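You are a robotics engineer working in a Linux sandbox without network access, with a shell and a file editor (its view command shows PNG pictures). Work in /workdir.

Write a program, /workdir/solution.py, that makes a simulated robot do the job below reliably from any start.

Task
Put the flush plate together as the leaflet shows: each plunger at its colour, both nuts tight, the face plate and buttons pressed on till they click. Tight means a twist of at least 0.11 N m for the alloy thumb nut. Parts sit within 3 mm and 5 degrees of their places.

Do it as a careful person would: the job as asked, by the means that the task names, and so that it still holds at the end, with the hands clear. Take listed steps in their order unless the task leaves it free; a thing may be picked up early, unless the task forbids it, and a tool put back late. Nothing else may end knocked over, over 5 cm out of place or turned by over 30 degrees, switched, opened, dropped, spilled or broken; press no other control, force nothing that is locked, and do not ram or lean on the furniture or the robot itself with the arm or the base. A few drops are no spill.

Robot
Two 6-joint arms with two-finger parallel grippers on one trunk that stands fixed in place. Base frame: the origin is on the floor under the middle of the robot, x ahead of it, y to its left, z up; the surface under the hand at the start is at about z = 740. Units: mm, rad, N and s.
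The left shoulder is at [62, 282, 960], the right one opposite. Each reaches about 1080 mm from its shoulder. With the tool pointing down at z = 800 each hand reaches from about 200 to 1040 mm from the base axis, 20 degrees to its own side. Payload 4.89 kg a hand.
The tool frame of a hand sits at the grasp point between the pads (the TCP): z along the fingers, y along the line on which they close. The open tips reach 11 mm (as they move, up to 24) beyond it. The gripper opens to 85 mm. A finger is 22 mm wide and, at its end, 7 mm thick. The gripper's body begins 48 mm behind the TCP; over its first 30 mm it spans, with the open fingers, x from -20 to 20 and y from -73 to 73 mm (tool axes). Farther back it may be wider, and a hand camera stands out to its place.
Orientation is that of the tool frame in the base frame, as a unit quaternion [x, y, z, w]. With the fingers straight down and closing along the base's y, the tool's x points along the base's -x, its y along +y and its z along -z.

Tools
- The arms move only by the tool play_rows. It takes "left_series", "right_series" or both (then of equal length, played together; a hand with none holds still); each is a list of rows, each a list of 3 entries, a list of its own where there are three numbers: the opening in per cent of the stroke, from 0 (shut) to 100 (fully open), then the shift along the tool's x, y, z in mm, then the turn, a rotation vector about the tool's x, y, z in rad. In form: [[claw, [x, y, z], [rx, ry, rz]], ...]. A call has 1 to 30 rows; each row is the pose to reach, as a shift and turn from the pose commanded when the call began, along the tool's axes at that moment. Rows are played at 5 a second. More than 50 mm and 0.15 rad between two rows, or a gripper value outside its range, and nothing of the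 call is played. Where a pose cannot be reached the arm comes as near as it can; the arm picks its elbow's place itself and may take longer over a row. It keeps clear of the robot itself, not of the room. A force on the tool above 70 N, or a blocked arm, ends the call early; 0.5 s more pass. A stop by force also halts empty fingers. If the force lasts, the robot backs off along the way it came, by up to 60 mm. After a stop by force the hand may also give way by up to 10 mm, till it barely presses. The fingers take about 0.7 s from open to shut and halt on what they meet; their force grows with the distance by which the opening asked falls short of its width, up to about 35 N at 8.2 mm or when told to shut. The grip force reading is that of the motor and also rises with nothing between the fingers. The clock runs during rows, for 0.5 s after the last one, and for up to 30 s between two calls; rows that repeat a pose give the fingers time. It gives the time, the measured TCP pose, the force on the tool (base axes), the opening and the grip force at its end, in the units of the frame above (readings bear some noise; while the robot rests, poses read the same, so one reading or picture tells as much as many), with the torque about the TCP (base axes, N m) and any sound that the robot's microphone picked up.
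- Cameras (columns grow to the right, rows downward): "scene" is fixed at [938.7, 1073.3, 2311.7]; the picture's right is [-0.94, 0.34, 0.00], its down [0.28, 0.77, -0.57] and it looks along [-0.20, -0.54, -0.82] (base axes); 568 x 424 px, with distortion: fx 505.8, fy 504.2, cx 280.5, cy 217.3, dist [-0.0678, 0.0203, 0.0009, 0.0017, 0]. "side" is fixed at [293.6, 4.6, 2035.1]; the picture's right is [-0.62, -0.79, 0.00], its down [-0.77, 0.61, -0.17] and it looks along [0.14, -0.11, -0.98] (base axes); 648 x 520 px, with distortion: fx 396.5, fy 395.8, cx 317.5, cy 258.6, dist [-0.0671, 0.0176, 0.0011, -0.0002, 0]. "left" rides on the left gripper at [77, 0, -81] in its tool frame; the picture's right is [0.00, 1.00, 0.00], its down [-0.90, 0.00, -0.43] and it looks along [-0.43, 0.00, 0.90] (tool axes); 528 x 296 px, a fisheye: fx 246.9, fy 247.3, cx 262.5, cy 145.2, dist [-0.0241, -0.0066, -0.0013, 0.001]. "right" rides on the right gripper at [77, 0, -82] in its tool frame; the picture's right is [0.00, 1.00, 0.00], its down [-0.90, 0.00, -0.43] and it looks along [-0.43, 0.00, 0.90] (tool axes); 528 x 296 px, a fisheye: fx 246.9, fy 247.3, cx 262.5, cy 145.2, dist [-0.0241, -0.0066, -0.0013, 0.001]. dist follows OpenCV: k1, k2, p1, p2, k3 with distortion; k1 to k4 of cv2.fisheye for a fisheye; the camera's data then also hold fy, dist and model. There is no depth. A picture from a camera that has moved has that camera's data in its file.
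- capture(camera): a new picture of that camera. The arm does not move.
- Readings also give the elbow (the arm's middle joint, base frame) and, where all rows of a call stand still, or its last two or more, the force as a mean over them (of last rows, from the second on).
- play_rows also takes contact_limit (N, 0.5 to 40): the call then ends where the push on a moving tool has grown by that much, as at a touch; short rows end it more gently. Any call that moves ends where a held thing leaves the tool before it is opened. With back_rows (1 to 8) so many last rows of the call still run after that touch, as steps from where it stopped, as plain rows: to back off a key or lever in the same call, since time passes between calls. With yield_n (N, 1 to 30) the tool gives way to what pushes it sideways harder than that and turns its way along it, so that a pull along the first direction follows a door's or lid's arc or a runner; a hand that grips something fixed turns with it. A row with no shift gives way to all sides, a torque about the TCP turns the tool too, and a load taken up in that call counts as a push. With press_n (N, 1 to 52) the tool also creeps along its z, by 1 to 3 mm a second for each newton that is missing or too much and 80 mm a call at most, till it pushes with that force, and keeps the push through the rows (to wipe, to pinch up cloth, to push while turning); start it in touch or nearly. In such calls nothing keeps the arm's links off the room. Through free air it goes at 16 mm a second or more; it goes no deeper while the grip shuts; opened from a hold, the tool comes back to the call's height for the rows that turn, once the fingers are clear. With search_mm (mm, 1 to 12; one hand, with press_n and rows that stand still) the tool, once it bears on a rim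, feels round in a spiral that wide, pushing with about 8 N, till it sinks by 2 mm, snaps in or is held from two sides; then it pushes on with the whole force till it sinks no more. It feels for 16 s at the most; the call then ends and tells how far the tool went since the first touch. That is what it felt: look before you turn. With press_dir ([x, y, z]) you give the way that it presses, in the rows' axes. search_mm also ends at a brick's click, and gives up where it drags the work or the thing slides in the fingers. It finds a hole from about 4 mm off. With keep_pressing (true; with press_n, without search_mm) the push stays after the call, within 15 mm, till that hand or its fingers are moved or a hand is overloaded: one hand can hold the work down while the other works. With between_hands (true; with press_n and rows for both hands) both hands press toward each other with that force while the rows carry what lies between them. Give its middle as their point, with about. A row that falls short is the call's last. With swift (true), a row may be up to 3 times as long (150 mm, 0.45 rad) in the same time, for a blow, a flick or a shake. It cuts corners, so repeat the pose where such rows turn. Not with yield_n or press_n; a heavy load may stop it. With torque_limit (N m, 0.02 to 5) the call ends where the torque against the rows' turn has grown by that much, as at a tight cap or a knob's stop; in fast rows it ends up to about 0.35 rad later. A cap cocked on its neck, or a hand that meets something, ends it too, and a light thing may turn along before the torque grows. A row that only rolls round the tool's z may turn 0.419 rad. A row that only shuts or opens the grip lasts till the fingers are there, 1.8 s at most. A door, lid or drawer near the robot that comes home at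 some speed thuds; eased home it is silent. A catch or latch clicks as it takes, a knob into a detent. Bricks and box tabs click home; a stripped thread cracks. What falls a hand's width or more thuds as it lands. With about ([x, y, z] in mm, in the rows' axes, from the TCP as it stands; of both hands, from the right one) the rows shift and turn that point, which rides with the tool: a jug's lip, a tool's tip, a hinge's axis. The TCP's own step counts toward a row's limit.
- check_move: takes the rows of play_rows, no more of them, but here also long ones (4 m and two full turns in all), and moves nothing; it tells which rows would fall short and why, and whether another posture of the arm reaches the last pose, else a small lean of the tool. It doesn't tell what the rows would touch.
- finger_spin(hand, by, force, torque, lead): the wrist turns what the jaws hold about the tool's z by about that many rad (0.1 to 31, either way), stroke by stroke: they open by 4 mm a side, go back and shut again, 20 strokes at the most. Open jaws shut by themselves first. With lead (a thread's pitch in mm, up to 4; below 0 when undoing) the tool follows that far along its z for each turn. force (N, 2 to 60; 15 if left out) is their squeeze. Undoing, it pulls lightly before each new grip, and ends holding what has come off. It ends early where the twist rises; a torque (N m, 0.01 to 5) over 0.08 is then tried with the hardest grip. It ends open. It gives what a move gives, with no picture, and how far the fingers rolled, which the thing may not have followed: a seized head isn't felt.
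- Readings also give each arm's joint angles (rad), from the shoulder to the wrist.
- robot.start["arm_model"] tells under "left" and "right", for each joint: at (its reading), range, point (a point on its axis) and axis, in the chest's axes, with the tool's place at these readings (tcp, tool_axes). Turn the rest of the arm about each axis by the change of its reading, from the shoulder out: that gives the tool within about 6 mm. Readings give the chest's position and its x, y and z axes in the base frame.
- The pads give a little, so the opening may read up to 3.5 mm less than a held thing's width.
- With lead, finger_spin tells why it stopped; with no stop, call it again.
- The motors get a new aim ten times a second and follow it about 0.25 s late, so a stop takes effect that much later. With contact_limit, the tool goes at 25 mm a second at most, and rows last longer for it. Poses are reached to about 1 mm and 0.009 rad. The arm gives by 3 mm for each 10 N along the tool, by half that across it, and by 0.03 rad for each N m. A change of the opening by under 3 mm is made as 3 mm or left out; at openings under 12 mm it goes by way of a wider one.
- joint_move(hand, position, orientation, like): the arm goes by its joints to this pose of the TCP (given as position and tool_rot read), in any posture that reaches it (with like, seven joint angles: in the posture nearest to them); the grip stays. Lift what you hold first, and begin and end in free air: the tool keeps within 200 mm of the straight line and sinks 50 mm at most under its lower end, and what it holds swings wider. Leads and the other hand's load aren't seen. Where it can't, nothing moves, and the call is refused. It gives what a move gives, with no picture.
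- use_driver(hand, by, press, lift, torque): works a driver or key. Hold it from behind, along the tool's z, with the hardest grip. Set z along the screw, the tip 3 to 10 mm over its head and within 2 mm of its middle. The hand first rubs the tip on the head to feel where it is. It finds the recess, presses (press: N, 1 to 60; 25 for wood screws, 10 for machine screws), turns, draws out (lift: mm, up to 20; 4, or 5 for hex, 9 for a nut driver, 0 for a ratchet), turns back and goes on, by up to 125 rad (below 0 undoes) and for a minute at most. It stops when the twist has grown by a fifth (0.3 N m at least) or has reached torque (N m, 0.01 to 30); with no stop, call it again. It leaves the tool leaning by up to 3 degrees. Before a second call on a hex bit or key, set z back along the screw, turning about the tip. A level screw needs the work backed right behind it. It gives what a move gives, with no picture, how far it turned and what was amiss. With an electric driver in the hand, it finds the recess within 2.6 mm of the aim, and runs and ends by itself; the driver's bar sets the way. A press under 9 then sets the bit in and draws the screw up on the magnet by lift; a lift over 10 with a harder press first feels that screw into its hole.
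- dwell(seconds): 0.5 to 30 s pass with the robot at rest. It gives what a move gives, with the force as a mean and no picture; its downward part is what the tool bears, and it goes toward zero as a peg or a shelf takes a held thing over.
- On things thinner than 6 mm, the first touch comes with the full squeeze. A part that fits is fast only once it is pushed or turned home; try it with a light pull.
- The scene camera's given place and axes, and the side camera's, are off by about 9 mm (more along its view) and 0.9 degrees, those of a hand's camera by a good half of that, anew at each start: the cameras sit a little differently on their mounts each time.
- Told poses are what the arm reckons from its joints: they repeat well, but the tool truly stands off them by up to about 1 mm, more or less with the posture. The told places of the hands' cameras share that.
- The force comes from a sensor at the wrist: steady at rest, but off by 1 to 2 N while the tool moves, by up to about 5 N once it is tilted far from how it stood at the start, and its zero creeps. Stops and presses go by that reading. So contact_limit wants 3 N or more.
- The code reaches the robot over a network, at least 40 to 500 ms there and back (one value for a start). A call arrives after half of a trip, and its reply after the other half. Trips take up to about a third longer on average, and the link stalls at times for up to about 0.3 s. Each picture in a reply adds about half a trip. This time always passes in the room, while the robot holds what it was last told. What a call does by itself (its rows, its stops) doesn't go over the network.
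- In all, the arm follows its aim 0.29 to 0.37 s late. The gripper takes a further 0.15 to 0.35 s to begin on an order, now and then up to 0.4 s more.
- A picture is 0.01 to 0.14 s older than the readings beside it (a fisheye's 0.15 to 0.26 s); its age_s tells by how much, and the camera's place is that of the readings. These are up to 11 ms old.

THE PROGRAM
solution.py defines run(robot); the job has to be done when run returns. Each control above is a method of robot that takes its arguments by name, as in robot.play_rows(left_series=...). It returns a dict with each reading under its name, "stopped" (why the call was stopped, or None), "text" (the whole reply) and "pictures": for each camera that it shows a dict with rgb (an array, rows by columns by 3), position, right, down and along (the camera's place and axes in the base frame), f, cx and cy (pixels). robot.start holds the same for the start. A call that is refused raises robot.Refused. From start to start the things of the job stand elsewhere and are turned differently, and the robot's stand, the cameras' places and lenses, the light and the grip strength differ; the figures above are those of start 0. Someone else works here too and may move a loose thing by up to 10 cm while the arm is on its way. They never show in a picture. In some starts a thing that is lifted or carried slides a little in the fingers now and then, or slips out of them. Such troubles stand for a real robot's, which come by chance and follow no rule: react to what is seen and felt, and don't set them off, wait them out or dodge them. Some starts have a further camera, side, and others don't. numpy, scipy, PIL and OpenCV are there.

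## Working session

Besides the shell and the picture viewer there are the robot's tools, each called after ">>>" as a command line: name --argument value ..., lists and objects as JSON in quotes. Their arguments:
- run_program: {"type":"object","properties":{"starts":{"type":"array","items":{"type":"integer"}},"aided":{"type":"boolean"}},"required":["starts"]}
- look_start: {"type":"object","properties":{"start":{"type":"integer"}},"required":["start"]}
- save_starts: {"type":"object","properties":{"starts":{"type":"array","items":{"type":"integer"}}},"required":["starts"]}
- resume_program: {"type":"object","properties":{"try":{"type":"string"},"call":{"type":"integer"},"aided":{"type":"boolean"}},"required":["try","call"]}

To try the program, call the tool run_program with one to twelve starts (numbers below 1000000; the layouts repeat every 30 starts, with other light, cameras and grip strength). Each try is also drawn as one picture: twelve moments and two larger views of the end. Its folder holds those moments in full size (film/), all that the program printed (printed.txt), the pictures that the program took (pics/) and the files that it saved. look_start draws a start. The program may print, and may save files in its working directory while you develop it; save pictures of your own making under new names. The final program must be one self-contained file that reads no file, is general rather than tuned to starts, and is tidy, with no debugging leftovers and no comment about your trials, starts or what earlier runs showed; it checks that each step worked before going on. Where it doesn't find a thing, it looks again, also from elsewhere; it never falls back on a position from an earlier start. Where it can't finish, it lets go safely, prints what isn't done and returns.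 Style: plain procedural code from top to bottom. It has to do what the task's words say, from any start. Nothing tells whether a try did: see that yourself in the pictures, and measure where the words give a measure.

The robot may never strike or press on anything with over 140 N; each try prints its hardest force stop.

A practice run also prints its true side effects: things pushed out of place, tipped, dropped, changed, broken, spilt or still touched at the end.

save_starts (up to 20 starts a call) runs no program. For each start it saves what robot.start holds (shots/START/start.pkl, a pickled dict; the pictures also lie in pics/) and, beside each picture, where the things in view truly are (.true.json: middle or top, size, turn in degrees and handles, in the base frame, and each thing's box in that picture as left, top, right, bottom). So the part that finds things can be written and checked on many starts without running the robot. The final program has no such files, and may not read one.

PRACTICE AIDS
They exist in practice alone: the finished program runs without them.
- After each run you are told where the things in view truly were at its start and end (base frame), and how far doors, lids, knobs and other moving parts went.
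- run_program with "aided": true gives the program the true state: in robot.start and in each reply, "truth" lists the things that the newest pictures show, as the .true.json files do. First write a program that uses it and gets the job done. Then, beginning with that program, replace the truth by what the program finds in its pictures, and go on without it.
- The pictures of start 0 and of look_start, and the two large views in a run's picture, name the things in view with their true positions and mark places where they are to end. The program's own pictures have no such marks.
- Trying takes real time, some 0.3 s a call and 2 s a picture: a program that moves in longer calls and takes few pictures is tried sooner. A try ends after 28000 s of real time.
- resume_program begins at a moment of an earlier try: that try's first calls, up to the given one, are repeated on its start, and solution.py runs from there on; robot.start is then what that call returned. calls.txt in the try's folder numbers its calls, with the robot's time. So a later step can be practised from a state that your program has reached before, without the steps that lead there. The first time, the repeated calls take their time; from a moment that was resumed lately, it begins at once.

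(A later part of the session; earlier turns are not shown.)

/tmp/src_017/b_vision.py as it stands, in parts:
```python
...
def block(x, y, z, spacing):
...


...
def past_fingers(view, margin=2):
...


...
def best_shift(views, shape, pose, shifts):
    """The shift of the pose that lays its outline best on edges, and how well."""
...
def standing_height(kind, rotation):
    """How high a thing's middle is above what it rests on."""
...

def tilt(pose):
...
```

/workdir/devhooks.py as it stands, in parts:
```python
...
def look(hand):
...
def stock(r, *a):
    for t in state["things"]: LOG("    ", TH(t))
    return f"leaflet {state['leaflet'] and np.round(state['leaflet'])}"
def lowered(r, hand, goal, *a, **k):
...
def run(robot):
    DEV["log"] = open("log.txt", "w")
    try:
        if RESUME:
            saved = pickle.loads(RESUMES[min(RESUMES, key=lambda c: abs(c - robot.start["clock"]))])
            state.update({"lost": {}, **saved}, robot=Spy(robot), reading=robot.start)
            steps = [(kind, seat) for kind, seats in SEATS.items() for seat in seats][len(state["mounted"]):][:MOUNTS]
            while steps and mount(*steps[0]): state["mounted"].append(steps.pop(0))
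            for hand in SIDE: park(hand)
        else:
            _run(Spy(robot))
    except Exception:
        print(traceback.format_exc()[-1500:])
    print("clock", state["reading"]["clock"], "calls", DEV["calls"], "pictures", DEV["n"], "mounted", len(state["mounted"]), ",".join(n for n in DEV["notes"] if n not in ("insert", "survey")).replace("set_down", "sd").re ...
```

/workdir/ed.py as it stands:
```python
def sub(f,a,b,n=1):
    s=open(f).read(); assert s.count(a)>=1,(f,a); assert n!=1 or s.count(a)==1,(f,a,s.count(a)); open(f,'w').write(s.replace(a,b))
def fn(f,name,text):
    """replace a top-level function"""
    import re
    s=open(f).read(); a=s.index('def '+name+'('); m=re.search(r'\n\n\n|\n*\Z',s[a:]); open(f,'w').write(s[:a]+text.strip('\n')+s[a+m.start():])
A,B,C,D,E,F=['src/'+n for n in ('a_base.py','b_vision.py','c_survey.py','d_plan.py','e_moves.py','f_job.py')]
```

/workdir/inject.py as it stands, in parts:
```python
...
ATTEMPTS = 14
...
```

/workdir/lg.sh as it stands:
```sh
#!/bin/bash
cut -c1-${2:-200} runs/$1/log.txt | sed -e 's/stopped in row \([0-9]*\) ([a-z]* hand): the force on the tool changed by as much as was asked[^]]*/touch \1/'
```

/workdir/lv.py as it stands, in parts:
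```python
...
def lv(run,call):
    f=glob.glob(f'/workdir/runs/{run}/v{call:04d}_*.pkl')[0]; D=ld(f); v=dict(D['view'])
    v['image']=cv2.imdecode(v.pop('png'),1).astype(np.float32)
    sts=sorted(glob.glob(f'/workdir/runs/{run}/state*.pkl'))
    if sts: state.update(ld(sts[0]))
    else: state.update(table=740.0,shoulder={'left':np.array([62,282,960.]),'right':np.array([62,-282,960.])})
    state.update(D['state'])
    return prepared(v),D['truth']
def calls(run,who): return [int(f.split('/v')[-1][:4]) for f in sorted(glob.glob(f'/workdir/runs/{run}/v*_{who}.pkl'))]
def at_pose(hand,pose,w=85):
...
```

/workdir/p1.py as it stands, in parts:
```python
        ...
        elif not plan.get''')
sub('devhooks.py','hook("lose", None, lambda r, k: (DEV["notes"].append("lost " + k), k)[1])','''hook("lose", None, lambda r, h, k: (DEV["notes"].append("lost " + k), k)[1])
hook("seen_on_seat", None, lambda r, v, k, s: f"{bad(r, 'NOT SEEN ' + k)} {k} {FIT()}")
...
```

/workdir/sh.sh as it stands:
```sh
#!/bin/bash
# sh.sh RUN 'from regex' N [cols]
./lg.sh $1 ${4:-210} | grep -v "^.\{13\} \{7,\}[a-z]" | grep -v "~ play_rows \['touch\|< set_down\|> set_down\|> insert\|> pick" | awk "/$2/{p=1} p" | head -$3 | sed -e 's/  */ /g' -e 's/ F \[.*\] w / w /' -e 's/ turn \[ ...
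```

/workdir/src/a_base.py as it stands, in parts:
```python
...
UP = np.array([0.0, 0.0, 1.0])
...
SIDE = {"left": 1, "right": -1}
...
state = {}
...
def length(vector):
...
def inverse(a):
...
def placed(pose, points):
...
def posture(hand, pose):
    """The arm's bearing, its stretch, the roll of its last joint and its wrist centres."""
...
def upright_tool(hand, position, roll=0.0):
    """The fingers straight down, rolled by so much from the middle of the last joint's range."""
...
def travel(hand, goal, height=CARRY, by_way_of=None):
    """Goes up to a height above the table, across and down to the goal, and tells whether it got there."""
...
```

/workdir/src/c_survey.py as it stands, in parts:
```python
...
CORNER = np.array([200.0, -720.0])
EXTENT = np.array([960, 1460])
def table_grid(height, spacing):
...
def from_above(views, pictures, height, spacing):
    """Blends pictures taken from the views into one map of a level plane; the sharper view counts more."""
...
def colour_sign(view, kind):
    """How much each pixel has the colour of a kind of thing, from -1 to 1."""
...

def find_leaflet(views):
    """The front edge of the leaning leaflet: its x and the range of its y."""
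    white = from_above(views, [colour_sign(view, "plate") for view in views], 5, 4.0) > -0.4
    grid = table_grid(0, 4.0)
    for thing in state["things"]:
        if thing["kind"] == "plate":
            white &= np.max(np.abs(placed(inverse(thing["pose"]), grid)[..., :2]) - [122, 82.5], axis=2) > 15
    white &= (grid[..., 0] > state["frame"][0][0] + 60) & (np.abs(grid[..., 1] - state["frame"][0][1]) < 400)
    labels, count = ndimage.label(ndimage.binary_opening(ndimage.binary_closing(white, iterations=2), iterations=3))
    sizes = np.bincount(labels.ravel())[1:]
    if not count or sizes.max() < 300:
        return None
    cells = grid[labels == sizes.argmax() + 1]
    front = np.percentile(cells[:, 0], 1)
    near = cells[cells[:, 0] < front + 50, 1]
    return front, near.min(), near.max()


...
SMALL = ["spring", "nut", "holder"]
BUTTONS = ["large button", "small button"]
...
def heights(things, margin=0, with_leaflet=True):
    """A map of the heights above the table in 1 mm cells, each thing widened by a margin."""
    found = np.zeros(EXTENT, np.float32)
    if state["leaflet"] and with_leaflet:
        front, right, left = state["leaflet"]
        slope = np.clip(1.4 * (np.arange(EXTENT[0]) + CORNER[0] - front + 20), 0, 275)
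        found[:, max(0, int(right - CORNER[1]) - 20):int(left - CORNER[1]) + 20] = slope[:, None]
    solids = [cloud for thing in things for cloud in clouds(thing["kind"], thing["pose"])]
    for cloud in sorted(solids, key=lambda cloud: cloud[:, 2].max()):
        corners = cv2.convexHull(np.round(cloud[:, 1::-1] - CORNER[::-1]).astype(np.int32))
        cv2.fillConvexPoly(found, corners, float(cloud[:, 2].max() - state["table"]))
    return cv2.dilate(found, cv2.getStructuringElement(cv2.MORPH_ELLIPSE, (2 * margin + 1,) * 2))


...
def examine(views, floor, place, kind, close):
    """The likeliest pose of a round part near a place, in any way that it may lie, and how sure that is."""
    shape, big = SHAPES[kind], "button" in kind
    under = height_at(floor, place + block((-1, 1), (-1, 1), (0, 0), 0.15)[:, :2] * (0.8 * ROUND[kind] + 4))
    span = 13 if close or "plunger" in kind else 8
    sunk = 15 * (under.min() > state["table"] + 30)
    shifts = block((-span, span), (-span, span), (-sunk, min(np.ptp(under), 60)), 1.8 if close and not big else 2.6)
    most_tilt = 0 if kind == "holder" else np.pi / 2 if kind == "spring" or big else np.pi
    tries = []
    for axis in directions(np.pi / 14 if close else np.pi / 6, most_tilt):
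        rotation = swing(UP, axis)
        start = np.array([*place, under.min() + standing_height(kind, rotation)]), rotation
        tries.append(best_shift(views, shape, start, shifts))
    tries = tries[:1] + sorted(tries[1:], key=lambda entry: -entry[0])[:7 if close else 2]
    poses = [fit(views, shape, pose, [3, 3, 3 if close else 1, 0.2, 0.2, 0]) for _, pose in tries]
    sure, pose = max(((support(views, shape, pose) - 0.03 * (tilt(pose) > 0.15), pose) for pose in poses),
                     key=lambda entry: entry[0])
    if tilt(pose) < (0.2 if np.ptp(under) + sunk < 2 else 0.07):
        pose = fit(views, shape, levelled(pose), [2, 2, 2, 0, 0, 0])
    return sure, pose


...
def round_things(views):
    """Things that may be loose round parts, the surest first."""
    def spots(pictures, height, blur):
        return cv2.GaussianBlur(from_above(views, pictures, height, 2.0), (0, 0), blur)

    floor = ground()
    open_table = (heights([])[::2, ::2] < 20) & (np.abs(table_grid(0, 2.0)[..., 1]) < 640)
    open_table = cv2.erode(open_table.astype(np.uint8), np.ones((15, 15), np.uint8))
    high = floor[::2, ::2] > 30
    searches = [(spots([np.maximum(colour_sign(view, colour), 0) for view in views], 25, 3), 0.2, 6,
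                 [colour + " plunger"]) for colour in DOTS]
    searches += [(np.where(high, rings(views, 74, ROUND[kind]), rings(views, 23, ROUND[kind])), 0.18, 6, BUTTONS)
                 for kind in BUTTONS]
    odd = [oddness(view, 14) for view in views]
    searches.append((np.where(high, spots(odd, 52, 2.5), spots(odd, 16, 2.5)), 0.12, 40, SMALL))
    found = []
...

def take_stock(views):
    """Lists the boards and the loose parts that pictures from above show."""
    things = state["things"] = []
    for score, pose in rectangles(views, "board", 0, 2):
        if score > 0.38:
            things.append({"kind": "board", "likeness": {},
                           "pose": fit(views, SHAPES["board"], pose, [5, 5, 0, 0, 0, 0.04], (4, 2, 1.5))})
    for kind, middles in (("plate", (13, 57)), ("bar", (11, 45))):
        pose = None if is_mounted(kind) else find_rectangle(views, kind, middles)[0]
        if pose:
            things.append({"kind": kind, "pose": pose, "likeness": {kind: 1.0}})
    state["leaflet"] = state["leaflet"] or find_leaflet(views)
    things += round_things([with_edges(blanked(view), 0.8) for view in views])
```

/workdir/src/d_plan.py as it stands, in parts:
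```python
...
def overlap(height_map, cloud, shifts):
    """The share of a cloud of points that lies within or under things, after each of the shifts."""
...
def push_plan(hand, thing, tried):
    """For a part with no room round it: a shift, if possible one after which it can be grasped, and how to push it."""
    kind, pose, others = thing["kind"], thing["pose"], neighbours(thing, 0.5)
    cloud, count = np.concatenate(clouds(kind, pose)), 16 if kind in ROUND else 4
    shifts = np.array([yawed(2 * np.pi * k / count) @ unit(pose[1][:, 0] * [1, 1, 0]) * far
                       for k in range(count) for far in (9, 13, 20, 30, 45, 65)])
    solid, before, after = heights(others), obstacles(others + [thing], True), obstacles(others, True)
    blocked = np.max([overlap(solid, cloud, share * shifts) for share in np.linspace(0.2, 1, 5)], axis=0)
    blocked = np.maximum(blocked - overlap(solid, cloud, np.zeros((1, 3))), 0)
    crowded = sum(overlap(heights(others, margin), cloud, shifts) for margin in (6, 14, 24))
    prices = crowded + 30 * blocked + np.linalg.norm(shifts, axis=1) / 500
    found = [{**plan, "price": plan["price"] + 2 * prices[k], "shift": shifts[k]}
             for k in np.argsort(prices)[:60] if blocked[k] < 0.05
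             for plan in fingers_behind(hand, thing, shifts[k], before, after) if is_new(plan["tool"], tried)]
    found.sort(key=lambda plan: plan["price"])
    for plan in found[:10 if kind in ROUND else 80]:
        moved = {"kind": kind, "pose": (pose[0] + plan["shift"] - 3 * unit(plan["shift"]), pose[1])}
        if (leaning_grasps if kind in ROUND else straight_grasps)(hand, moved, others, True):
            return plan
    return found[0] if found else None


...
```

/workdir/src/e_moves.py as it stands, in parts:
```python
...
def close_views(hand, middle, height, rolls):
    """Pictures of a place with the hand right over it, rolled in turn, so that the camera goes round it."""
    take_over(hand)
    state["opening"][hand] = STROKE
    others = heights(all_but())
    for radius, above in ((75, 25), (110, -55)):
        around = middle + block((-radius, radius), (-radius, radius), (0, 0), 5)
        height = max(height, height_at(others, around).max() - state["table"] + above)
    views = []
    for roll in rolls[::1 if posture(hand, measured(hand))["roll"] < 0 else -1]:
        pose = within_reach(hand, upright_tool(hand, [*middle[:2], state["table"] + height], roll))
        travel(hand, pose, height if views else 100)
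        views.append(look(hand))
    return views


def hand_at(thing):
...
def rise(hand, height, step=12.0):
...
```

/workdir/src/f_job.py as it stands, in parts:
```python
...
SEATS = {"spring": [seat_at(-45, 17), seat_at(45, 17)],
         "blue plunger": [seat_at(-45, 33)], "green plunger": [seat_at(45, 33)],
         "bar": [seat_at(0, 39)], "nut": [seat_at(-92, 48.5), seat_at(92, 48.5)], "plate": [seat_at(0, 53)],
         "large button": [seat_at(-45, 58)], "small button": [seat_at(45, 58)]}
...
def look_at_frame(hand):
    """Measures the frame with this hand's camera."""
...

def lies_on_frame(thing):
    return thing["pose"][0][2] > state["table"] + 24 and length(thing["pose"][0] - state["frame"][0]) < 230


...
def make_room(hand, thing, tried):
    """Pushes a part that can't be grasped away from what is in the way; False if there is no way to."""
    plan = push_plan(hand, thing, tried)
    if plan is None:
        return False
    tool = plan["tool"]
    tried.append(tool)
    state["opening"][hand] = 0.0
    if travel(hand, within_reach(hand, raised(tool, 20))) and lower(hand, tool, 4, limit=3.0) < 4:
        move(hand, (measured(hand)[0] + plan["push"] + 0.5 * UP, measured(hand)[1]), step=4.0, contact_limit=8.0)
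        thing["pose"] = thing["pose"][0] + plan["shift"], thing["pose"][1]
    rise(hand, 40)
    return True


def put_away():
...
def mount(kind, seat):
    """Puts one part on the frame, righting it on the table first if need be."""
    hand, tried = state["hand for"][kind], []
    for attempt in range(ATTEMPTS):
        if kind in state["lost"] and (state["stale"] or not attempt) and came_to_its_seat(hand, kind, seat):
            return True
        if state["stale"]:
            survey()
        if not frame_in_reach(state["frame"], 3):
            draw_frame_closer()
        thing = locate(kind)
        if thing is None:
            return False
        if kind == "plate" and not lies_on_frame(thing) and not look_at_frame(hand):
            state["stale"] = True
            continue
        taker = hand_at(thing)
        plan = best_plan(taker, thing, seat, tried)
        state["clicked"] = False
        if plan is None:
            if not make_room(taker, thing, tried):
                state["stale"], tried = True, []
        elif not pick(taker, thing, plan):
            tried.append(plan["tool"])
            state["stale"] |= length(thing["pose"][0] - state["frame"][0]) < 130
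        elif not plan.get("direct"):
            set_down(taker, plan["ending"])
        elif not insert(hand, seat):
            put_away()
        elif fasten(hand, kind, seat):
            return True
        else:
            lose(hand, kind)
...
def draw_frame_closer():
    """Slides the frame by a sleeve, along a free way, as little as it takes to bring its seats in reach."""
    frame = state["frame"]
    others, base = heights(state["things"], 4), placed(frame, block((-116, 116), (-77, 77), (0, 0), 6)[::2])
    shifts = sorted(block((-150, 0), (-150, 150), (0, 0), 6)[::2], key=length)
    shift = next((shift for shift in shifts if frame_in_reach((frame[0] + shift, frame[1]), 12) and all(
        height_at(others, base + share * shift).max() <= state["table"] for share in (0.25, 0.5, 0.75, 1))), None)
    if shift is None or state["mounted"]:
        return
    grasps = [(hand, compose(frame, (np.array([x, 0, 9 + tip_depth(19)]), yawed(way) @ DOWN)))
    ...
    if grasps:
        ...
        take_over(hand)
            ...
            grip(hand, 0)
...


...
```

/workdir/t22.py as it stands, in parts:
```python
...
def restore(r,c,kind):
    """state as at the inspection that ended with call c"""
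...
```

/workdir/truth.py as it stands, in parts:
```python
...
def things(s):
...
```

View /workdir/v/a.png

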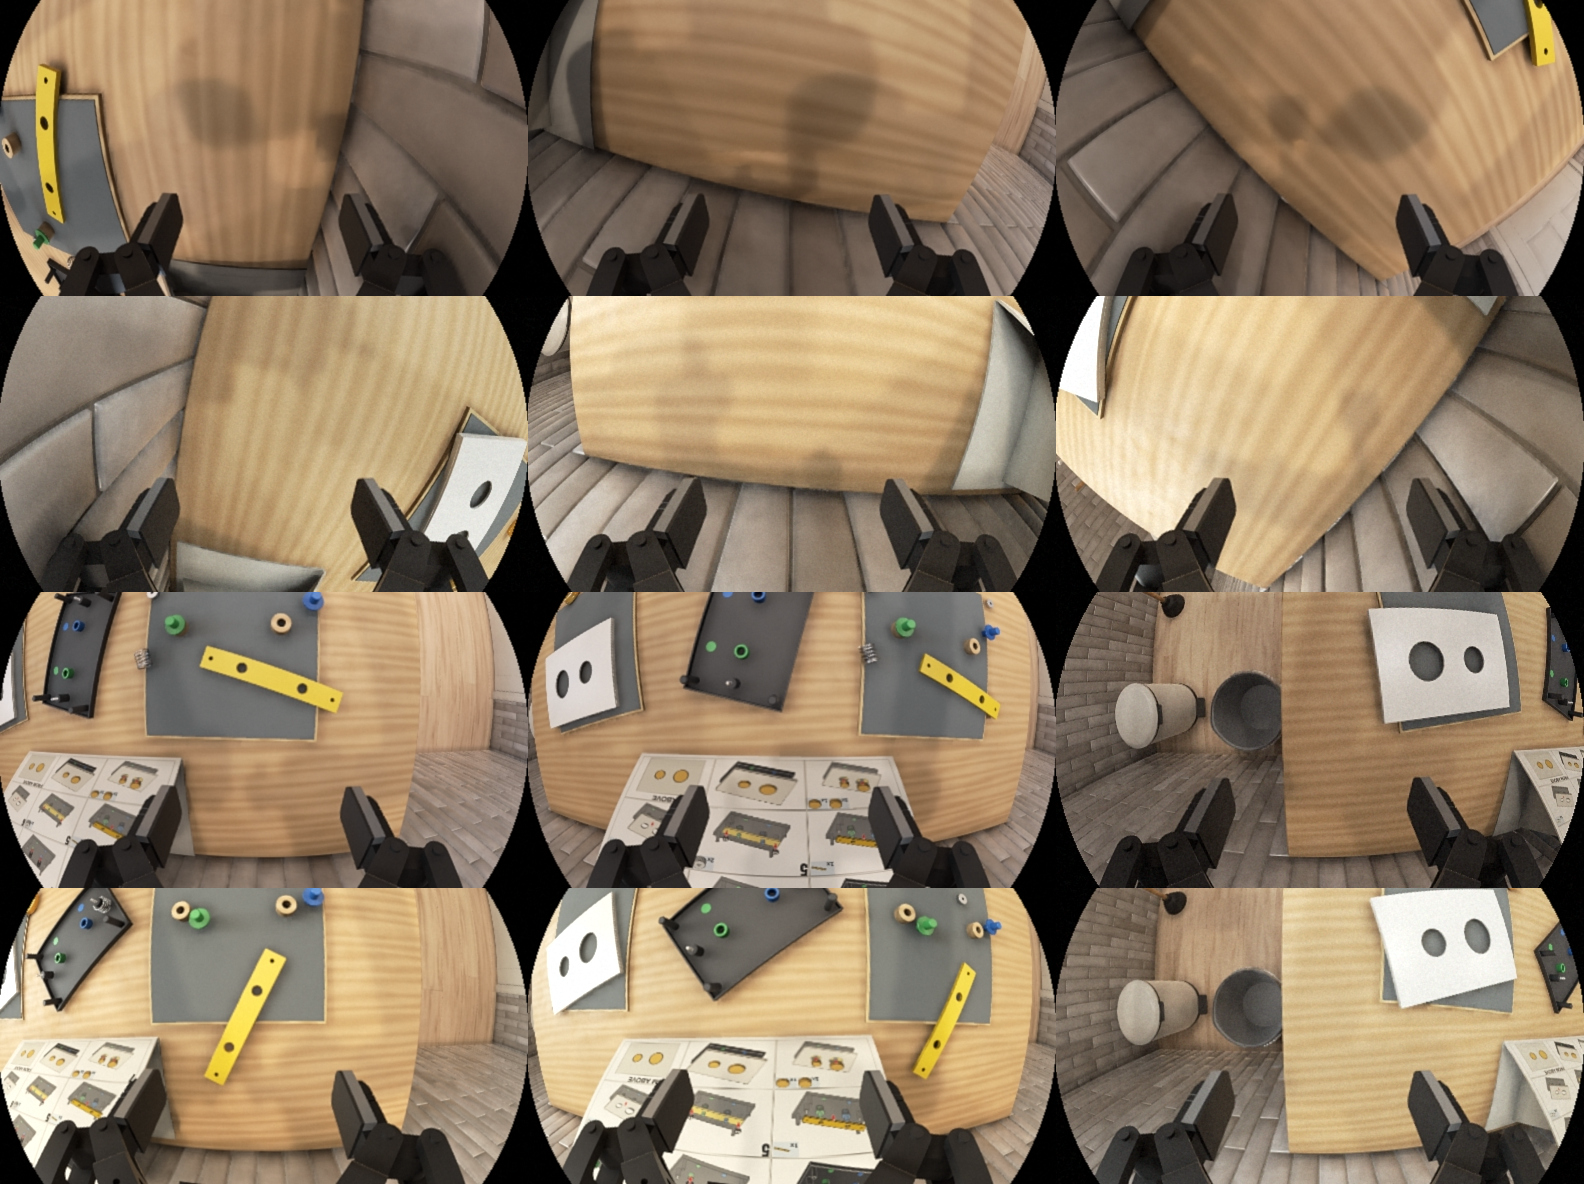

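```bash
cd /workdir; ./sh.sh 018_start226 'INJECTED DROP nut' 200 200 | grep -v "seen_in_hand True\|like_underside\|came_to\|> survey" | cut -c1-190 | head -64
```

```text
 499.0 c276 INJECTED DROP nut offset [0. 0. 4.] [([605.0, 390.0, 750.0], 90, array([ 220., -373., 10.])), ([786.0, -92.0, 754.0], 91, array([-51., 65., 14.]))]
 499.0 c276 < lose nut 
 500.6 c277 < insert False 
 509.8 c280 < lower gap -3.1 off [0.03, 0.29] w 0.0 
 533.2 c298 < fix_frame True support 0.68 shift [-0.76, -0.18, 0.0] turn [0.0, 0.0, 0.07] [749.7 -18.8 740. ] tilt 0.0 yaw 169.0 [est-true [0.7 1.2 0. ] tilt 0 yaw 169] 
 533.2 c298 < take_stock leaflet [ 948. -228. 204.] cpu 15
 560.7 c306 < inspect nut [786.1 -93.3 755.7] tilt 73.3 yaw 15.5 {'spring': 0.27, 'nut': 0.52, 'holder': 0.23} [est-true [ 0.1 -1.3 1.7] tilt 90 yaw 27] 
 560.7 c306 < best_plan None 
 560.7 c306 > make_room 
 560.7 c306 < push_plan (np.float64(0.6), array([-32.1, -56.5, 0. ]), '[795.2 -77.3 782.5] tilt 159.9 yaw 60.5', array([-33.6, -59.4, 0. ])) 
 578.9 c309 < lower gap -4.4 off [-0.27, 0.34] w 0.0 
 584.7 c311 < make_room True 
 591.2 c317 < inspect nut [ 748.9 -136.3 753.1] tilt 88.4 yaw -23.4 {'spring': 0.27, 'nut': 0.63, 'holder': 0.25} [est-true [-0.1 -0.3 -0.9] tilt 90 yaw -24] 
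 591.2 c317 < best_plan 1 price 2.70 lean 20 end -40 width 19.6 take 35 direct None 
 599.9 c320 < lower gap 0.5 off [-0.11, -0.38] w 34.6 
 602.4 c322 < pick True w 19.9 support 0.55 shift [-0.02, -0.01, 0.1] turn [-0.0, -0.0, 0.0] 
 607.7 c324 < lower gap 16.4 off [-0.65, -0.36] w 19.9 
 617.7 c332 < inspect spring [ 722.8 -150.4 751.6] tilt 85.8 yaw -14.9 {'spring': 0.24, 'nut': 0.31, 'holder': 0.18} [est-true [-54.2 -72.4 -5.4] tilt 0 yaw -88] 
 617.7 c332 > search_near None
 626.4 c338 < search_near nut [864.9 -40.5 748.7] tilt 90.0 yaw 67.6 {'nut': 0.62} [est-true [160.9 128.5 3.7] tilt 180 yaw -5] cpu 12
 644.4 c344 < inspect nut [864.6 -41. 745.9] tilt 91.1 yaw -116.8 {'spring': 0.53, 'nut': 0.67, 'holder': 0.35} [est-true [160.6 128. 0.9] tilt 180 yaw -5] cpu 10
 644.4 c344 < best_plan None 
 644.4 c344 > make_room 
 644.4 c344 < make_room False 
 669.0 c347 < lower gap -4.7 off [-0.27, -0.25] w 0.0 
 693.6 c365 < fix_frame False support 0.18 shift [1.28, 0.13, 0.0] turn [0.0, 0.0, -1.04] [749.7 -18.8 740. ] tilt 0.0 yaw 169.0 [est-true [13.7 42.2 0. ] tilt 0 yaw 157] 
 693.6 c365 < take_stock leaflet [ 948. -228. 204.] cpu 13
 693.6 c365 > draw_frame_closer [736.9 -60.5 740. ] tilt 0.0 yaw 157.2 [est-true [0.9 0.5 0. ] tilt 0 yaw 157]
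 693.6 c365 < draw_frame_closer [736.9 -60.5 740. ] tilt 0.0 yaw 157.2 [est-true [0.9 0.5 0. ] tilt 0 yaw 157] 
 720.0 c372 < inspect nut [ 703.9 -169.1 744.7] tilt 178.7 yaw -179.9 {'spring': 0.33, 'nut': 0.61, 'holder': 0.25} [est-true [-0.1 -0.1 -0.3] tilt 180 yaw -5] 
 720.0 c372 < best_plan 1 price 4.53 lean 0 end 0 width 19.6 take 35 direct None 
 731.8 c376 < lower gap -0.0 off [0.04, -0.45] w 34.6 
 734.5 c378 < pick True w 19.9 support 0.44 shift [-0.04, 0.03, -0.04] turn [0.0, -0.0, 0.0] 
 742.6 c381 < lower gap -1.1 off [0.12, -0.34] w 19.9 
 745.2 c383 > draw_frame_closer [736.9 -60.5 740. ] tilt 0.0 yaw 157.2 [est-true [0.9 0.5 0. ] tilt 0 yaw 157]
 745.2 c383 < draw_frame_closer [736.9 -60.5 740. ] tilt 0.0 yaw 157.2 [est-true [0.9 0.5 0. ] tilt 0 yaw 157] 
 751.8 c389 < inspect nut [ 593.6 -140.4 745.1] tilt 180.0 yaw -179.9 {'spring': 0.17, 'nut': 0.63, 'holder': 0.19} [est-true [ 0.6 -0.4 0.1] tilt 180 yaw 175] 
 751.8 c389 < best_plan 1 price 4.44 lean 56 end -18 width 19.6 take 35 direct None 
 763.6 c393 < lower gap 0.3 off [0.33, 0.18] w 34.6 
 766.2 c395 < pick True w 19.2 support 0.73 shift [-0.4, 0.03, 0.03] turn [0.0, 0.0, 0.0] 
 773.7 c397 < lower gap 0.5 off [-0.37, -0.22] w 19.2 
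 776.2 c399 > draw_frame_closer [736.9 -60.5 740. ] tilt 0.0 yaw 157.2 [est-true [0.9 0.5 0. ] tilt 0 yaw 157]
 776.2 c399 < draw_frame_closer [736.9 -60.5 740. ] tilt 0.0 yaw 157.2 [est-true [0.9 0.5 0. ] tilt 0 yaw 157] 
 783.2 c405 < inspect nut [ 560.1 -183.8 749. ] tilt 89.3 yaw -73.9 {'spring': 0.19, 'nut': 0.48, 'holder': 0.16} [est-true [ 0.1 0.2 -1. ] tilt 90 yaw -76] 
 783.2 c405 < best_plan 1 price 3.24 lean 15 end -45 width 19.6 take 35 direct None 
 793.4 c409 < lower gap -0.1 off [-0.37, -0.34] w 34.6 
 795.9 c411 < pick True w 19.9 support 0.40 shift [-0.17, 0.65, 0.07] turn [0.0, 0.0, -0.0] 
 802.9 c413 < lower gap -0.1 off [-0.36, 0.11] w 19.9 
 805.6 c415 > draw_frame_closer [736.9 -60.5 740. ] tilt 0.0 yaw 157.2 [est-true [0.9 0.5 0. ] tilt 0 yaw 157]
 805.6 c415 < draw_frame_closer [736.9 -60.5 740. ] tilt 0.0 yaw 157.2 [est-true [0.9 0.5 0. ] tilt 0 yaw 157] 
 812.9 c421 < inspect nut [ 531.4 -201.8 745.4] tilt 0.0 yaw -0.2 {'spring': 0.16, 'nut': 0.73, 'holder': 0.18} [est-true [0.4 0.2 0.4] tilt 0 yaw -94] 
 812.9 c421 < best_plan 1 price 0.01 lean 0 end 0 width 19.6 take 35 direct False 
 820.5 c424 < lower gap -0.3 off [0.0, 0.14] w 34.6 
 823.1 c426 < pick True w 19.9 support 0.68 shift [0.23, 0.16, -0.02] turn [-0.0, -0.0, -0.0] 
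 828.5 c428 < lower gap 0.2 off [-0.49, -0.69] w 19.9 
 831.2 c430 > draw_frame_closer [736.9 -60.5 740. ] tilt 0.0 yaw 157.2 [est-true [0.9 0.5 0. ] tilt 0 yaw 157]
 831.2 c430 < draw_frame_closer [736.9 -60.5 740. ] tilt 0.0 yaw 157.2 [est-true [0.9 0.5 0. ] tilt 0 yaw 157] 
 837.7 c436 < inspect nut [ 506.9 -170. 745.4] tilt 0.0 yaw -0.0 {'spring': 0.19, 'nut': 0.71, 'holder': 0.18} [est-true [-0.1 -0. 0.4] tilt 0 yaw -138] 
 837.7 c436 < best_plan 1 price 0.01 lean 0 end 0 width 19.6 take 35 direct False 
 845.4 c439 < lower gap 0.1 off [0.55, -0.37] w 35.3 
 848.0 c441 < pick True w 19.9 support 0.74 shift [0.51, -0.13, 0.01] turn [0.0, 0.0, -0.0] 
 853.5 c443 < lower gap -0.2 off [-0.39, 0.54] w 19.9 
 856.1 c445 > draw_frame_closer [736.9 -60.5 740. ] tilt 0.0 yaw 157.2 [est-true [0.9 0.5 0. ] tilt 0 yaw 157]
 856.1 c445 < draw_frame_closer [736.9 -60.5 740. ] tilt 0.0 yaw 157.2 [est-true [0.9 0.5 0. ] tilt 0 yaw 157] 
```

```bash
cd /workdir; for r in 018_start217 018_start222; do ./sh.sh $r 'INJECTED DROP large' 200 200 | grep -v "seen_in_hand True\|like_underside\|came_to\|> survey\|lower\|take_stock\|fix_frame True" | cut -c1-190 | head -12; done
```

```text
 1226.1 c472 INJECTED DROP large button offset [-36. -42. 26.] [([696.0, 35.0, 809.0], 0, array([-50., 55., 69.]))]
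 1226.1 c472 < lose large button 
 1228.0 c473 < insert False 
 1285.5 c501 < inspect small button [704.2 29.9 791.3] tilt 28.6 yaw 4.3 {'large button': 0.2, 'small button': 0.21} [est-true [ 75.2 339.9 32.3] tilt 0 yaw 122] 
 1285.5 c501 > search_near None
 1295.6 c507 < search_near large button [727.6 87.3 828.9] tilt 57.5 yaw 16.9 {'large button': 0.3} [est-true [31.6 52.3 19.9] tilt 0 yaw 127] cpu 11
 1312.5 c513 < inspect small button [723.1 73.2 806.5] tilt 54.5 yaw 14.6 {'large button': 0.14, 'small button': 0.23} [est-true [ 94.1 383.2 47.5] tilt 0 yaw 122] 
 1321.8 c519 < inspect small button [ 628.4 -309.6 758.5] tilt 0.0 yaw -0.0 {'large button': 0.21, 'small button': 0.72} [est-true [-0.6 0.4 -0.5] tilt 0 yaw 122] 
 1368.9 c543 < inspect large button [695.7 39.5 801.8] tilt 13.4 yaw 1.1 {'large button': 0.24, 'small button': 0.21} [est-true [-0.3 4.5 -7.2] tilt 0 yaw 127] 
 1380.5 c549 < inspect small button [ 774.9 -505. 748. ] tilt 0.0 yaw -0.0 {'large button': 0.13, 'small button': 0.18} [est-true [ 145.9 -195. -11. ] tilt 0 yaw 122] 
 1389.0 c555 < inspect small button [ 628.6 -309.8 758.4] tilt 0.0 yaw 0.0 {'large button': 0.22, 'small button': 0.7} [est-true [-0.4 0.2 -0.6] tilt 0 yaw 122] 
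 1436.2 c579 < inspect small button [702.3 31.7 798.5] tilt 60.3 yaw 21.7 {'large button': 0.19, 'small button': 0.23} [est-true [ 73.3 341.7 39.5] tilt 0 yaw 122] 
 1608.9 c597 INJECTED DROP large button offset [-29. -70. 26.] [([623.0, 27.0, 809.0], 0, array([-44., 73., 69.]))]
 1608.9 c597 < lose large button 
 1611.5 c598 < insert False 
 1677.0 c626 < inspect small button [ 477.5 -370.3 756.3] tilt 17.9 yaw -1.8 {'large button': 0.19, 'small button': 0.58} [est-true [-0.5 0.7 0.3] tilt 20 yaw 137] 
 1677.0 c626 > search_near None
 1688.2 c632 < search_near large button [640.7 73.9 815.2] tilt 88.2 yaw -59.9 {'large button': 0.26} [est-true [17.7 46.9 6.2] tilt 0 yaw 139] cpu 8
 1703.5 c638 < inspect small button [647.6 70.7 816.2] tilt 28.4 yaw 1.8 {'large button': 0.18, 'small button': 0.21} [est-true [169.6 441.7 60.2] tilt 20 yaw 137] 
 1715.5 c644 < inspect small button [ 477.4 -370.1 756.6] tilt 18.2 yaw -0.0 {'large button': 0.18, 'small button': 0.58} [est-true [-0.6 0.9 0.6] tilt 20 yaw 137] 
 1768.8 c668 < inspect small button [629.5 24. 772.9] tilt 41.6 yaw 8.3 {'large button': 0.17, 'small button': 0.2} [est-true [151.5 395. 16.9] tilt 20 yaw 137] 
 1783.0 c674 < inspect small button [ 741.9 -543.6 759.9] tilt 91.9 yaw 179.1 {'large button': 0.18, 'small button': 0.18} [est-true [ 263.9 -172.6 3.9] tilt 20 yaw 137] 
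 1793.8 c680 < inspect small button [ 477.4 -370.3 756.6] tilt 18.0 yaw -0.1 {'large button': 0.2, 'small button': 0.58} [est-true [-0.6 0.7 0.6] tilt 20 yaw 137] 
 1846.9 c704 < inspect small button [ 477.3 -370.3 756.6] tilt 18.4 yaw -0.0 {'large button': 0.19, 'small button': 0.58} [est-true [-0.7 0.7 0.6] tilt 20 yaw 137] 
```

```bash
cd /workdir; cat truth.py | head -30; cat > p2.py <<'EOF'
from ed import *
fn(C,'find_leaflet','''
def find_leaflet(views):
    """The front edge of the leaning leaflet, which stands behind the frame: its x and the range of its y."""
    white = from_above(views, [colour_sign(view, "plate") for view in views], 5, 4.0)
    x, y = (np.indices((41, 131)) - np.array([20, 65])[:, None, None]) * 4.0
    sheet, before = (x > 2) & (np.abs(y) < 210), (x < -2) & (x > -30) & (np.abs(y) < 210)
    beside = (x > 2) & (x < 40) & (np.abs(y) > 225)
    kernel = sheet / sheet.sum() - 0.7 * before / before.sum() - 0.3 * beside / beside.sum()
    score = cv2.filter2D(np.clip(white, -1, 0.3), -1, kernel.astype(np.float32))
    places = table_grid(0, 4.0)[..., :2]
    front, middle = places[np.unravel_index(np.argmax(score - 9 * (places[..., 0] < state["frame"][0][0] + 60)),
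                                            score.shape)]
    return front, middle - 215, middle + 215
''')
sub(C,'''    span = 13 if close or "plunger" in kind else 8
    sunk = 15 * (under.min() > state["table"] + 30)
    shifts = block((-span, span), (-span, span), (-sunk, min(np.ptp(under), 60)), 1.8 if close and not big else 2.6)
''','''    span = 13 if close or "plunger" in kind else 8
    low = under.min() - 15 * (under.min() > state["table"] + 30)
    levels = np.linspace(low, under.max(), 3 + 2 * int((under.max() - low) / 16))[1::2]
    shifts = block((-span, span), (-span, span), (low - levels[0], levels[0] - low), 1.8 if close and not big else 2.6)
''')
sub(C,'''        start = np.array([*place, under.min() + standing_height(kind, rotation)]), rotation
        tries.append(best_shift(views, shape, start, shifts))
''','''        starts = [(np.array([*place, level + standing_height(kind, rotation)]), rotation) for level in levels]
        tries.append(max((best_shift(views, shape, start, shifts) for start in starts), key=lambda entry: entry[0]))
''')
sub(C,'(0.2 if np.ptp(under) + sunk < 2 else 0.07)','(0.2 if under.max() - low < 2 else 0.07)')
EOF
python3 p2.py; cat > t29.py <<'EOF'
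from lv import *
import re
seen={}
for d in sorted(glob.glob('runs/01[34578]*')):
    r=d.split('/')[1]; s=int(r.split('start')[1])
    cs=calls(r,'views_from_above')[:8]
    if len(cs)<8 or cs[0]>10: continue
    V=[past_fingers(lv(r,k)[0]) for k in cs]
    st=ld(sorted(glob.glob(d+'/state*.pkl'))[0]); state.update(st)
    new=find_leaflet(V)
    T=[t['centre'] for t in TR.things(s%30) if 'leaflet' in t['name']]
    seen.setdefault(s%30,[T and T[0][:2],st['frame'][0][:2].round().tolist()]).append((int(new[0]),int(new[1]+215),'|',int(st['leaflet'][0]),int(sum(st['leaflet'][1:])/2)))
for k in sorted(seen): print(k,*seen[k])
EOF
python3 t29.py | tr -d "',"
```

```text
import json,glob,pickle
def things(s):
    out=[]
    for f in sorted(glob.glob(f'/workdir/shots/{s}/pics/*.true.json')):
        for t in json.load(open(f))['things']:
            if not any(o['name']==t['name'] and o['centre']==t['centre'] for o in out): out.append(t)
    return sorted(out,key=lambda t:t['name'])
def start(s): return pickle.load(open(f'/workdir/shots/{s}/start.pkl','rb'))
0 [1050.0 93.0] [755.0 99.0] (952 92 | 956 98)
1 [] [845.0 -50.0] (988 -88 | 992 -92)
2 [] [709.0 -0.0] (952 76 | 952 80)
3 [966.0 -71.0] [656.0 -40.0] (868 -72 | 868 -80) (868 -68 | 868 -78)
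4 [] [712.0 -0.0] (836 4 | 840 -12) (836 0 | 840 -14) (836 0 | 840 -12)
5 [] [687.0 50.0] (896 92 | 896 96) (896 104 | 900 108) (896 92 | 896 96)
6 [] [702.0 -54.0] (888 -8 | 892 -18)
7 [] [700.0 110.0] (892 136 | 896 128) (896 136 | 896 134) (896 136 | 896 128)
8 [903.0 155.0] [608.0 142.0] (804 152 | 808 164) (804 156 | 808 170)
9 [] [676.0 0.0] (896 -48 | 896 -52) (896 -44 | 896 -72)
10 [] [756.0 43.0] (992 64 | 996 62) (992 68 | 993 62) (992 60 | 992 58)
11 [] [867.0 94.0] (996 88 | 1000 98)
12 [893.0 90.0] [613.0 117.0] (792 92 | 796 100) (796 96 | 692 -40) (792 92 | 796 100)
13 [887.0 120.0] [606.0 144.0] (788 128 | 684 0)
14 [] [613.0 24.0] (844 40 | 848 44) (844 40 | 720 42)
16 [] [790.0 -34.0] (944 -12 | 948 -10) (944 -12 | 948 -12)
17 [] [662.0 -134.0] (844 -60 | 848 -68)
18 [] [678.0 129.0] (896 132 | 900 124)
19 [935.0 62.0] [696.0 0.0] (836 60 | 840 70) (836 60 | 840 68) (836 68 | 840 70)
20 [] [706.0 109.0] (948 92 | 948 94)
21 [] [703.0 92.0] (920 32 | 920 24) (920 28 | 920 12)
22 [942.0 -21.0] [617.0 -21.0] (844 -16 | 848 -24) (844 -20 | 848 -24)
23 [] [746.0 30.0] (896 56 | 900 46) (896 56 | 896 44)
24 [] [786.0 42.0] (1004 24 | 1004 24) (1004 28 | 1004 24)
25 [] [740.0 -48.0] (896 -12 | 896 -12)
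26 [] [708.0 128.0] (948 140 | 948 140)
27 [] [700.0 -68.0] (896 -96 | 900 -96)
28 [] [756.0 -59.0] (944 -12 | 948 -10) (944 -12 | 948 -12)
29 [] [813.0 138.0] (996 140 | 1000 138) (996 136 | 996 138)
```

```bash
cd /workdir; cat > p3.py <<'EOF'
from ed import *
fn(C,'find_leaflet','''
def find_leaflet(views):
    """The middle of the front edge of the leaflet, which leans behind the frame, before the wall."""
    white = from_above(views, [colour_sign(view, "plate") for view in views], 5, 4.0)
    x, y = (np.indices((41, 131)) - np.array([20, 65])[:, None, None]) * 4.0
    sheet, before = (x > 2) & (np.abs(y) < 210), (x < -2) & (x > -30) & (np.abs(y) < 210)
    beside = (x > 2) & (x < 40) & (np.abs(y) > 225)
    kernel = sheet / sheet.sum() - 0.7 * before / before.sum() - 0.3 * beside / beside.sum()
    score = cv2.filter2D(np.clip(white, -1, 0.3), -1, kernel.astype(np.float32))
    places = table_grid(0, 4.0)[..., :2]
    behind = places[..., 0] > state["frame"][0][0] + 60
    return places[behind][score[behind].argmax()]
''')
sub(C,'''    if state["leaflet"] and with_leaflet:
        front, right, left = state["leaflet"]
        slope = np.clip(1.4 * (np.arange(EXTENT[0]) + CORNER[0] - front + 20), 0, 275)
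        found[:, max(0, int(right - CORNER[1]) - 20):int(left - CORNER[1]) + 20] = slope[:, None]
''','''    if with_leaflet:
        front, middle = (state["leaflet"] - CORNER).astype(int)
        found[:, max(0, middle - 235):middle + 235] = np.clip(1.4 * (np.arange(EXTENT[0]) - front + 16), 0, 275)[:, None]
        found[front + 185:] = 600
''')
sub(C,'''    open_table = (heights([])[::2, ::2] < 20) & (np.abs(table_grid(0, 2.0)[..., 1]) < 640)
''','''    x, y, _ = np.moveaxis(table_grid(0, 2.0), 2, 0)
    open_table = (heights([])[::2, ::2] < 20) & (x < state["leaflet"][0] + 70) & (np.abs(y) < 640)
''')
sub(C,'''    state["leaflet"] = state["leaflet"] or find_leaflet(views)
''','')
sub(F,'''            take_stock(views)
            plates''','''            state["leaflet"] = find_leaflet(views)
            take_stock(views)
            plates''')
sub(E,'''        travel(hand, pose, height if views else 100)
        views.append(look(hand))
''','''        travel(hand, pose, height if views else 100)
        views.append(look(hand))
        if state["reading"]["stopped"]:
            break
''')
sub(D,'''    blocked = np.max([overlap(solid, cloud, share * shifts) for share in np.linspace(0.2, 1, 5)], axis=0)
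''','''    blocked = np.max([overlap(solid, cloud, share * shifts) for share in np.linspace(0.04, 1, 25)], axis=0)
''')
sub(F,'''        thing["pose"] = thing["pose"][0] + plan["shift"], thing["pose"][1]
    rise(hand, 40)
''','''        thing["pose"] = thing["pose"][0] + plan["shift"], thing["pose"][1]
    rise(hand, 40)
    if near_frame(thing):
        state["stale"] |= not look_at_frame(hand)
''')
sub(F,'''state["stale"] |= length(thing["pose"][0] - state["frame"][0]) < 130''','''state["stale"] |= near_frame(thing) and not look_at_frame(taker)''')
sub(F,'''def lies_on_frame(thing):
    return thing["pose"][0][2] > state["table"] + 24 and length(thing["pose"][0] - state["frame"][0]) < 230
''','''def near_frame(thing):
    return np.all(np.abs(placed(inverse(state["frame"]), thing["pose"][0])[:2]) < [150, 110])


def lies_on_frame(thing):
    return thing["pose"][0][2] > state["table"] + 24 and length(thing["pose"][0] - state["frame"][0]) < 230
''')
fn(F,'frame_in_reach','''
def reaches_seat(hand, frame, seat, spare=3):
    return posture(hand, upright_tool(hand, placed(frame, seat[0] + 48 * UP)))["stretch"] < 816 - spare


def frame_in_reach(frame, spare):
    """Whether each part's hand gets over its seats, with the frame standing so."""
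    return all(reaches_seat(hand, frame, seat, spare) for kind, hand in state["hand for"].items() for seat in SEATS[kind])
''')
sub(F,'''    hand, tried = state["hand for"][kind], []
    for attempt in range(ATTEMPTS):
''','''    tried = []
    for attempt in range(ATTEMPTS):
        hand = state["hand for"][kind]
''')
sub(F,'''        if not frame_in_reach(state["frame"], 3):
            draw_frame_closer()
''','''        if not state["mounted"] and not frame_in_reach(state["frame"], 3):
            draw_frame_closer()
        if not reaches_seat(hand, state["frame"], seat):
            hand = state["hand for"][kind] = next((side for side in SIDE if reaches_seat(side, state["frame"], seat)), hand)
''')
sub(F,'if shift is None or state["mounted"]:','if shift is None:')
sub('devhooks.py','''return f"leaflet {state['leaflet'] and np.round(state['leaflet'])}"''','''return f"leaflet {state['leaflet']}"''')
sub('lv.py','''    state.update(D['state'])
''','''    state.update(D['state']); fixleaf()
''')
sub('lv.py','def calls(','''def fixleaf():
    l=state.get('leaflet')
    if l is not None and len(l)==3: state['leaflet']=np.array([l[0]-4,(l[1]+l[2])/2])
def calls(''')
sub('devhooks.py','''            steps = [(kind, seat) for kind, seats in SEATS.items() for seat in seats][len''','''            l = state["leaflet"]
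            if len(l) == 3: state["leaflet"] = np.array([l[0] - 4, (l[1] + l[2]) / 2])
            if isinstance(state["lost"], set): state["lost"] = {}
            steps = [(kind, seat) for kind, seats in SEATS.items() for seat in seats][len''')
EOF
python3 p3.py; cat > t30.py <<'EOF'
from t22 import *
for r,c,kind in (('018_start217',543,'large button'),('018_start217',501,'large button'),('018_start222',668,'large button')):
    t0=time.time(); hand,thing,V,T=restore(r,c,kind); print(thing['kind'],thing['pose'][0],tilt(thing['pose']),thing['likeness'],[t['centre'] for t in T if 'large' in t['name']],time.time()-t0)
for r,c in (('018_start217',495),('018_start222',620),('017_start184',670),('018_start218',81),('018_start223',81)):
    VT=[lv(r,k) for k in [k for k in calls(r,'views_from_above') if k<=c][-8:]]; V=[past_fingers(v) for v,_ in VT]
    state['leaflet']=find_leaflet(V); t0=time.time(); take_stock(V)
    print(r,time.time()-t0,[(t['kind'],t['pose'][0].round().tolist(),round(max(t['likeness'].values()),2)) for t in state['things'] if t['kind'] in (BUTTONS if c>100 else SMALL)])
EOF
python3 t30.py; cat mkres.py; grep -n "finger_spin\|insert True" runs/014_start139/log.txt runs/018_start232/log.txt | cut -c1-150
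```

```text
large button [695.91  35.16 809.26] 1.0000082833851863e-12 {'large button': 0.6228461780977965, 'small button': 0.22342486127087471} [[696.0, 35.0, 809.0]] 5.479960680007935
large button [695.95  35.3  808.87] 1.0000128299813448e-12 {'large button': 0.6162950980775962, 'small button': 0.2792575962706698} [[696.0, 35.0, 809.0]] 5.913039922714233
large button [621.8   27.73 808.34] 1.0002794927156013e-12 {'large button': 0.5707746192543458, 'small button': 0.24713591568621304} [[623.0, 27.0, 809.0]] 5.885015964508057
018_start217 11.405953168869019 [('small button', [629.0, -310.0, 759.0], 0.83), ('large button', [695.0, 35.0, 809.0], 0.6)]
018_start222 8.845113515853882 [('small button', [478.0, -371.0, 756.0], 0.66)]
017_start184 8.608432054519653 []
018_start218 18.830374717712402 [('nut', [540.0, 318.0, 754.0], 0.78), ('holder', [610.0, 517.0, 760.0], 0.78), ('nut', [499.0, 603.0, 746.0], 0.67), ('spring', [438.0, 306.0, 754.0], 0.56), ('holder', [650.0, 313.0, 758.0], 0.49), ('spring', [792.0, -496.0, 751.0], 0.35), ('spring', [523.0, -495.0, 753.0], 0.31), ('spring', [550.0, -605.0, 750.0], 0.32), ('nut', [760.0, -303.0, 748.0], 0.24), ('spring', [726.0, -616.0, 759.0], 0.24), ('spring', [702.0, -495.0, 751.0], 0.22), ('spring', [800.0, -523.0, 753.0], 0.25), ('spring', [700.0, -527.0, 758.0], 0.21)]
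018_start223 14.494489908218384 [('holder', [598.0, 528.0, 760.0], 0.77), ('nut', [541.0, 506.0, 756.0], 0.76), ('nut', [512.0, 378.0, 755.0], 0.73), ('spring', [471.0, 376.0, 763.0], 0.57), ('nut', [555.0, 225.0, 761.0], 0.43), ('spring', [794.0, -496.0, 750.0], 0.34), ('spring', [524.0, -495.0, 752.0], 0.35), ('spring', [551.0, -597.0, 752.0], 0.31), ('spring', [704.0, -496.0, 750.0], 0.24), ('spring', [732.0, -607.0, 754.0], 0.21), ('spring', [718.0, -330.0, 754.0], 0.25)]
"""python3 mkres.py N_MOUNTS run:call[:lost kind] ...  -> res.py holding states keyed by clock"""
import sys,glob,pickle,re
R={}
for a in sys.argv[2:]:
    run,call,*lost=a.split(':'); call=int(call)
    f=[f for f in sorted(glob.glob(f'runs/{run}/state*.pkl')) if int(f[-8:-4])<=call][-1]
    st=pickle.load(open(f,'rb'))
    if lost: st['lost']={lost[0]}; st['stale']=True
    clock=[float(l.split()[1]) for l in open(f'runs/{run}/calls.txt') if l.split()[0]==str(call)][0]
    R[clock]=pickle.dumps(st); print(a,f,clock,len(st['mounted']))
open('res.py','w').write(f'RESUMES = {R!r}\nRESUME = True\nMOUNTS = {sys.argv[1]}\n')
runs/014_start139/log.txt:43:  135.8 c74    < insert True 
runs/014_start139/log.txt:56:  165.2 c90    < insert True 
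runs/014_start139/log.txt:69:  195.3 c106   < insert True 
runs/014_start139/log.txt:82:  222.8 c122   < insert True 
runs/014_start139/log.txt:95:  249.2 c138   < insert True 
runs/014_start139/log.txt:108:  274.0 c154   < insert True 
runs/014_start139/log.txt:110:  274.0 c155     ~ finger_spin ['fingers rolled: 16.93', 'strokes: 6'] {'hand': 'left', 'by': 31, 'force': 20, 'torque':
runs/014_start139/log.txt:111:  336.7 c157     ~ finger_spin ['fingers rolled: 15.708', 'strokes: 6'] {'hand': 'left', 'by': 31, 'force': 20, 'torque'
runs/014_start139/log.txt:112:  398.8 c159     ~ finger_spin ['fingers rolled: 4.974', 'strokes: 4', 'stopped: the twist at the wrist rose to the torq
runs/014_start139/log.txt:137:  499.7 c195   < insert True 
runs/014_start139/log.txt:139:  499.7 c196     ~ finger_spin ['fingers rolled: 17.279', 'strokes: 7'] {'hand': 'left', 'by': 31, 'force': 20, 'torque'
runs/014_start139/log.txt:140:  564.0 c198     ~ finger_spin ['fingers rolled: 15.708', 'strokes: 6'] {'hand': 'left', 'by': 31, 'force': 20, 'torque'
runs/014_start139/log.txt:141:  626.5 c200     ~ finger_spin ['fingers rolled: 4.869', 'strokes: 4', 'stopped: the twist at the wrist rose to the torq
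runs/014_start139/log.txt:157:  700.5 c225   < insert True 
runs/014_start139/log.txt:174:  734.2 c245   < insert True 
runs/014_start139/log.txt:200:  797.5 c281   < insert True 
runs/018_start232/log.txt:30:  109.7 c59    < insert True 
runs/018_start232/log.txt:53:  170.6 c91    < insert True 
runs/018_start232/log.txt:67:  199.8 c108   < insert True 
runs/018_start232/log.txt:81:  227.9 c125   < insert True 
runs/018_start232/log.txt:95:  254.3 c142   < insert True 
runs/018_start232/log.txt:111:  281.9 c159   < insert True 
runs/018_start232/log.txt:113:  281.9 c160     ~ finger_spin ['fingers rolled: 18.326', 'strokes: 7'] {'hand': 'left', 'by': 31, 'force': 20, 'torque'
runs/018_start232/log.txt:114:  347.8 c162     ~ finger_spin ['fingers rolled: 15.708', 'strokes: 6'] {'hand': 'left', 'by': 31, 'force': 20, 'torque'
runs/018_start232/log.txt:115:  411.4 c164     ~ finger_spin ['fingers rolled: 3.508', 'strokes: 4', 'stopped: the twist at the wrist rose to the torq
runs/018_start232/log.txt:192:  637.1 c262   < insert True 
runs/018_start232/log.txt:194:  637.1 c263     ~ finger_spin ['fingers rolled: 18.326', 'strokes: 7'] {'hand': 'left', 'by': 31, 'force': 20, 'torque'
runs/018_start232/log.txt:195:  703.7 c265     ~ finger_spin ['fingers rolled: 15.708', 'strokes: 6'] {'hand': 'left', 'by': 31, 'force': 20, 'torque'
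runs/018_start232/log.txt:196:  767.3 c267     ~ finger_spin ['fingers rolled: 3.508', 'strokes: 4', 'stopped: the twist at the wrist rose to the torq
runs/018_start232/log.txt:212:  845.2 c292   < insert True 
runs/018_start232/log.txt:231:  879.9 c312   < insert True 
runs/018_start232/log.txt:258:  923.1 c338   < insert True 
```

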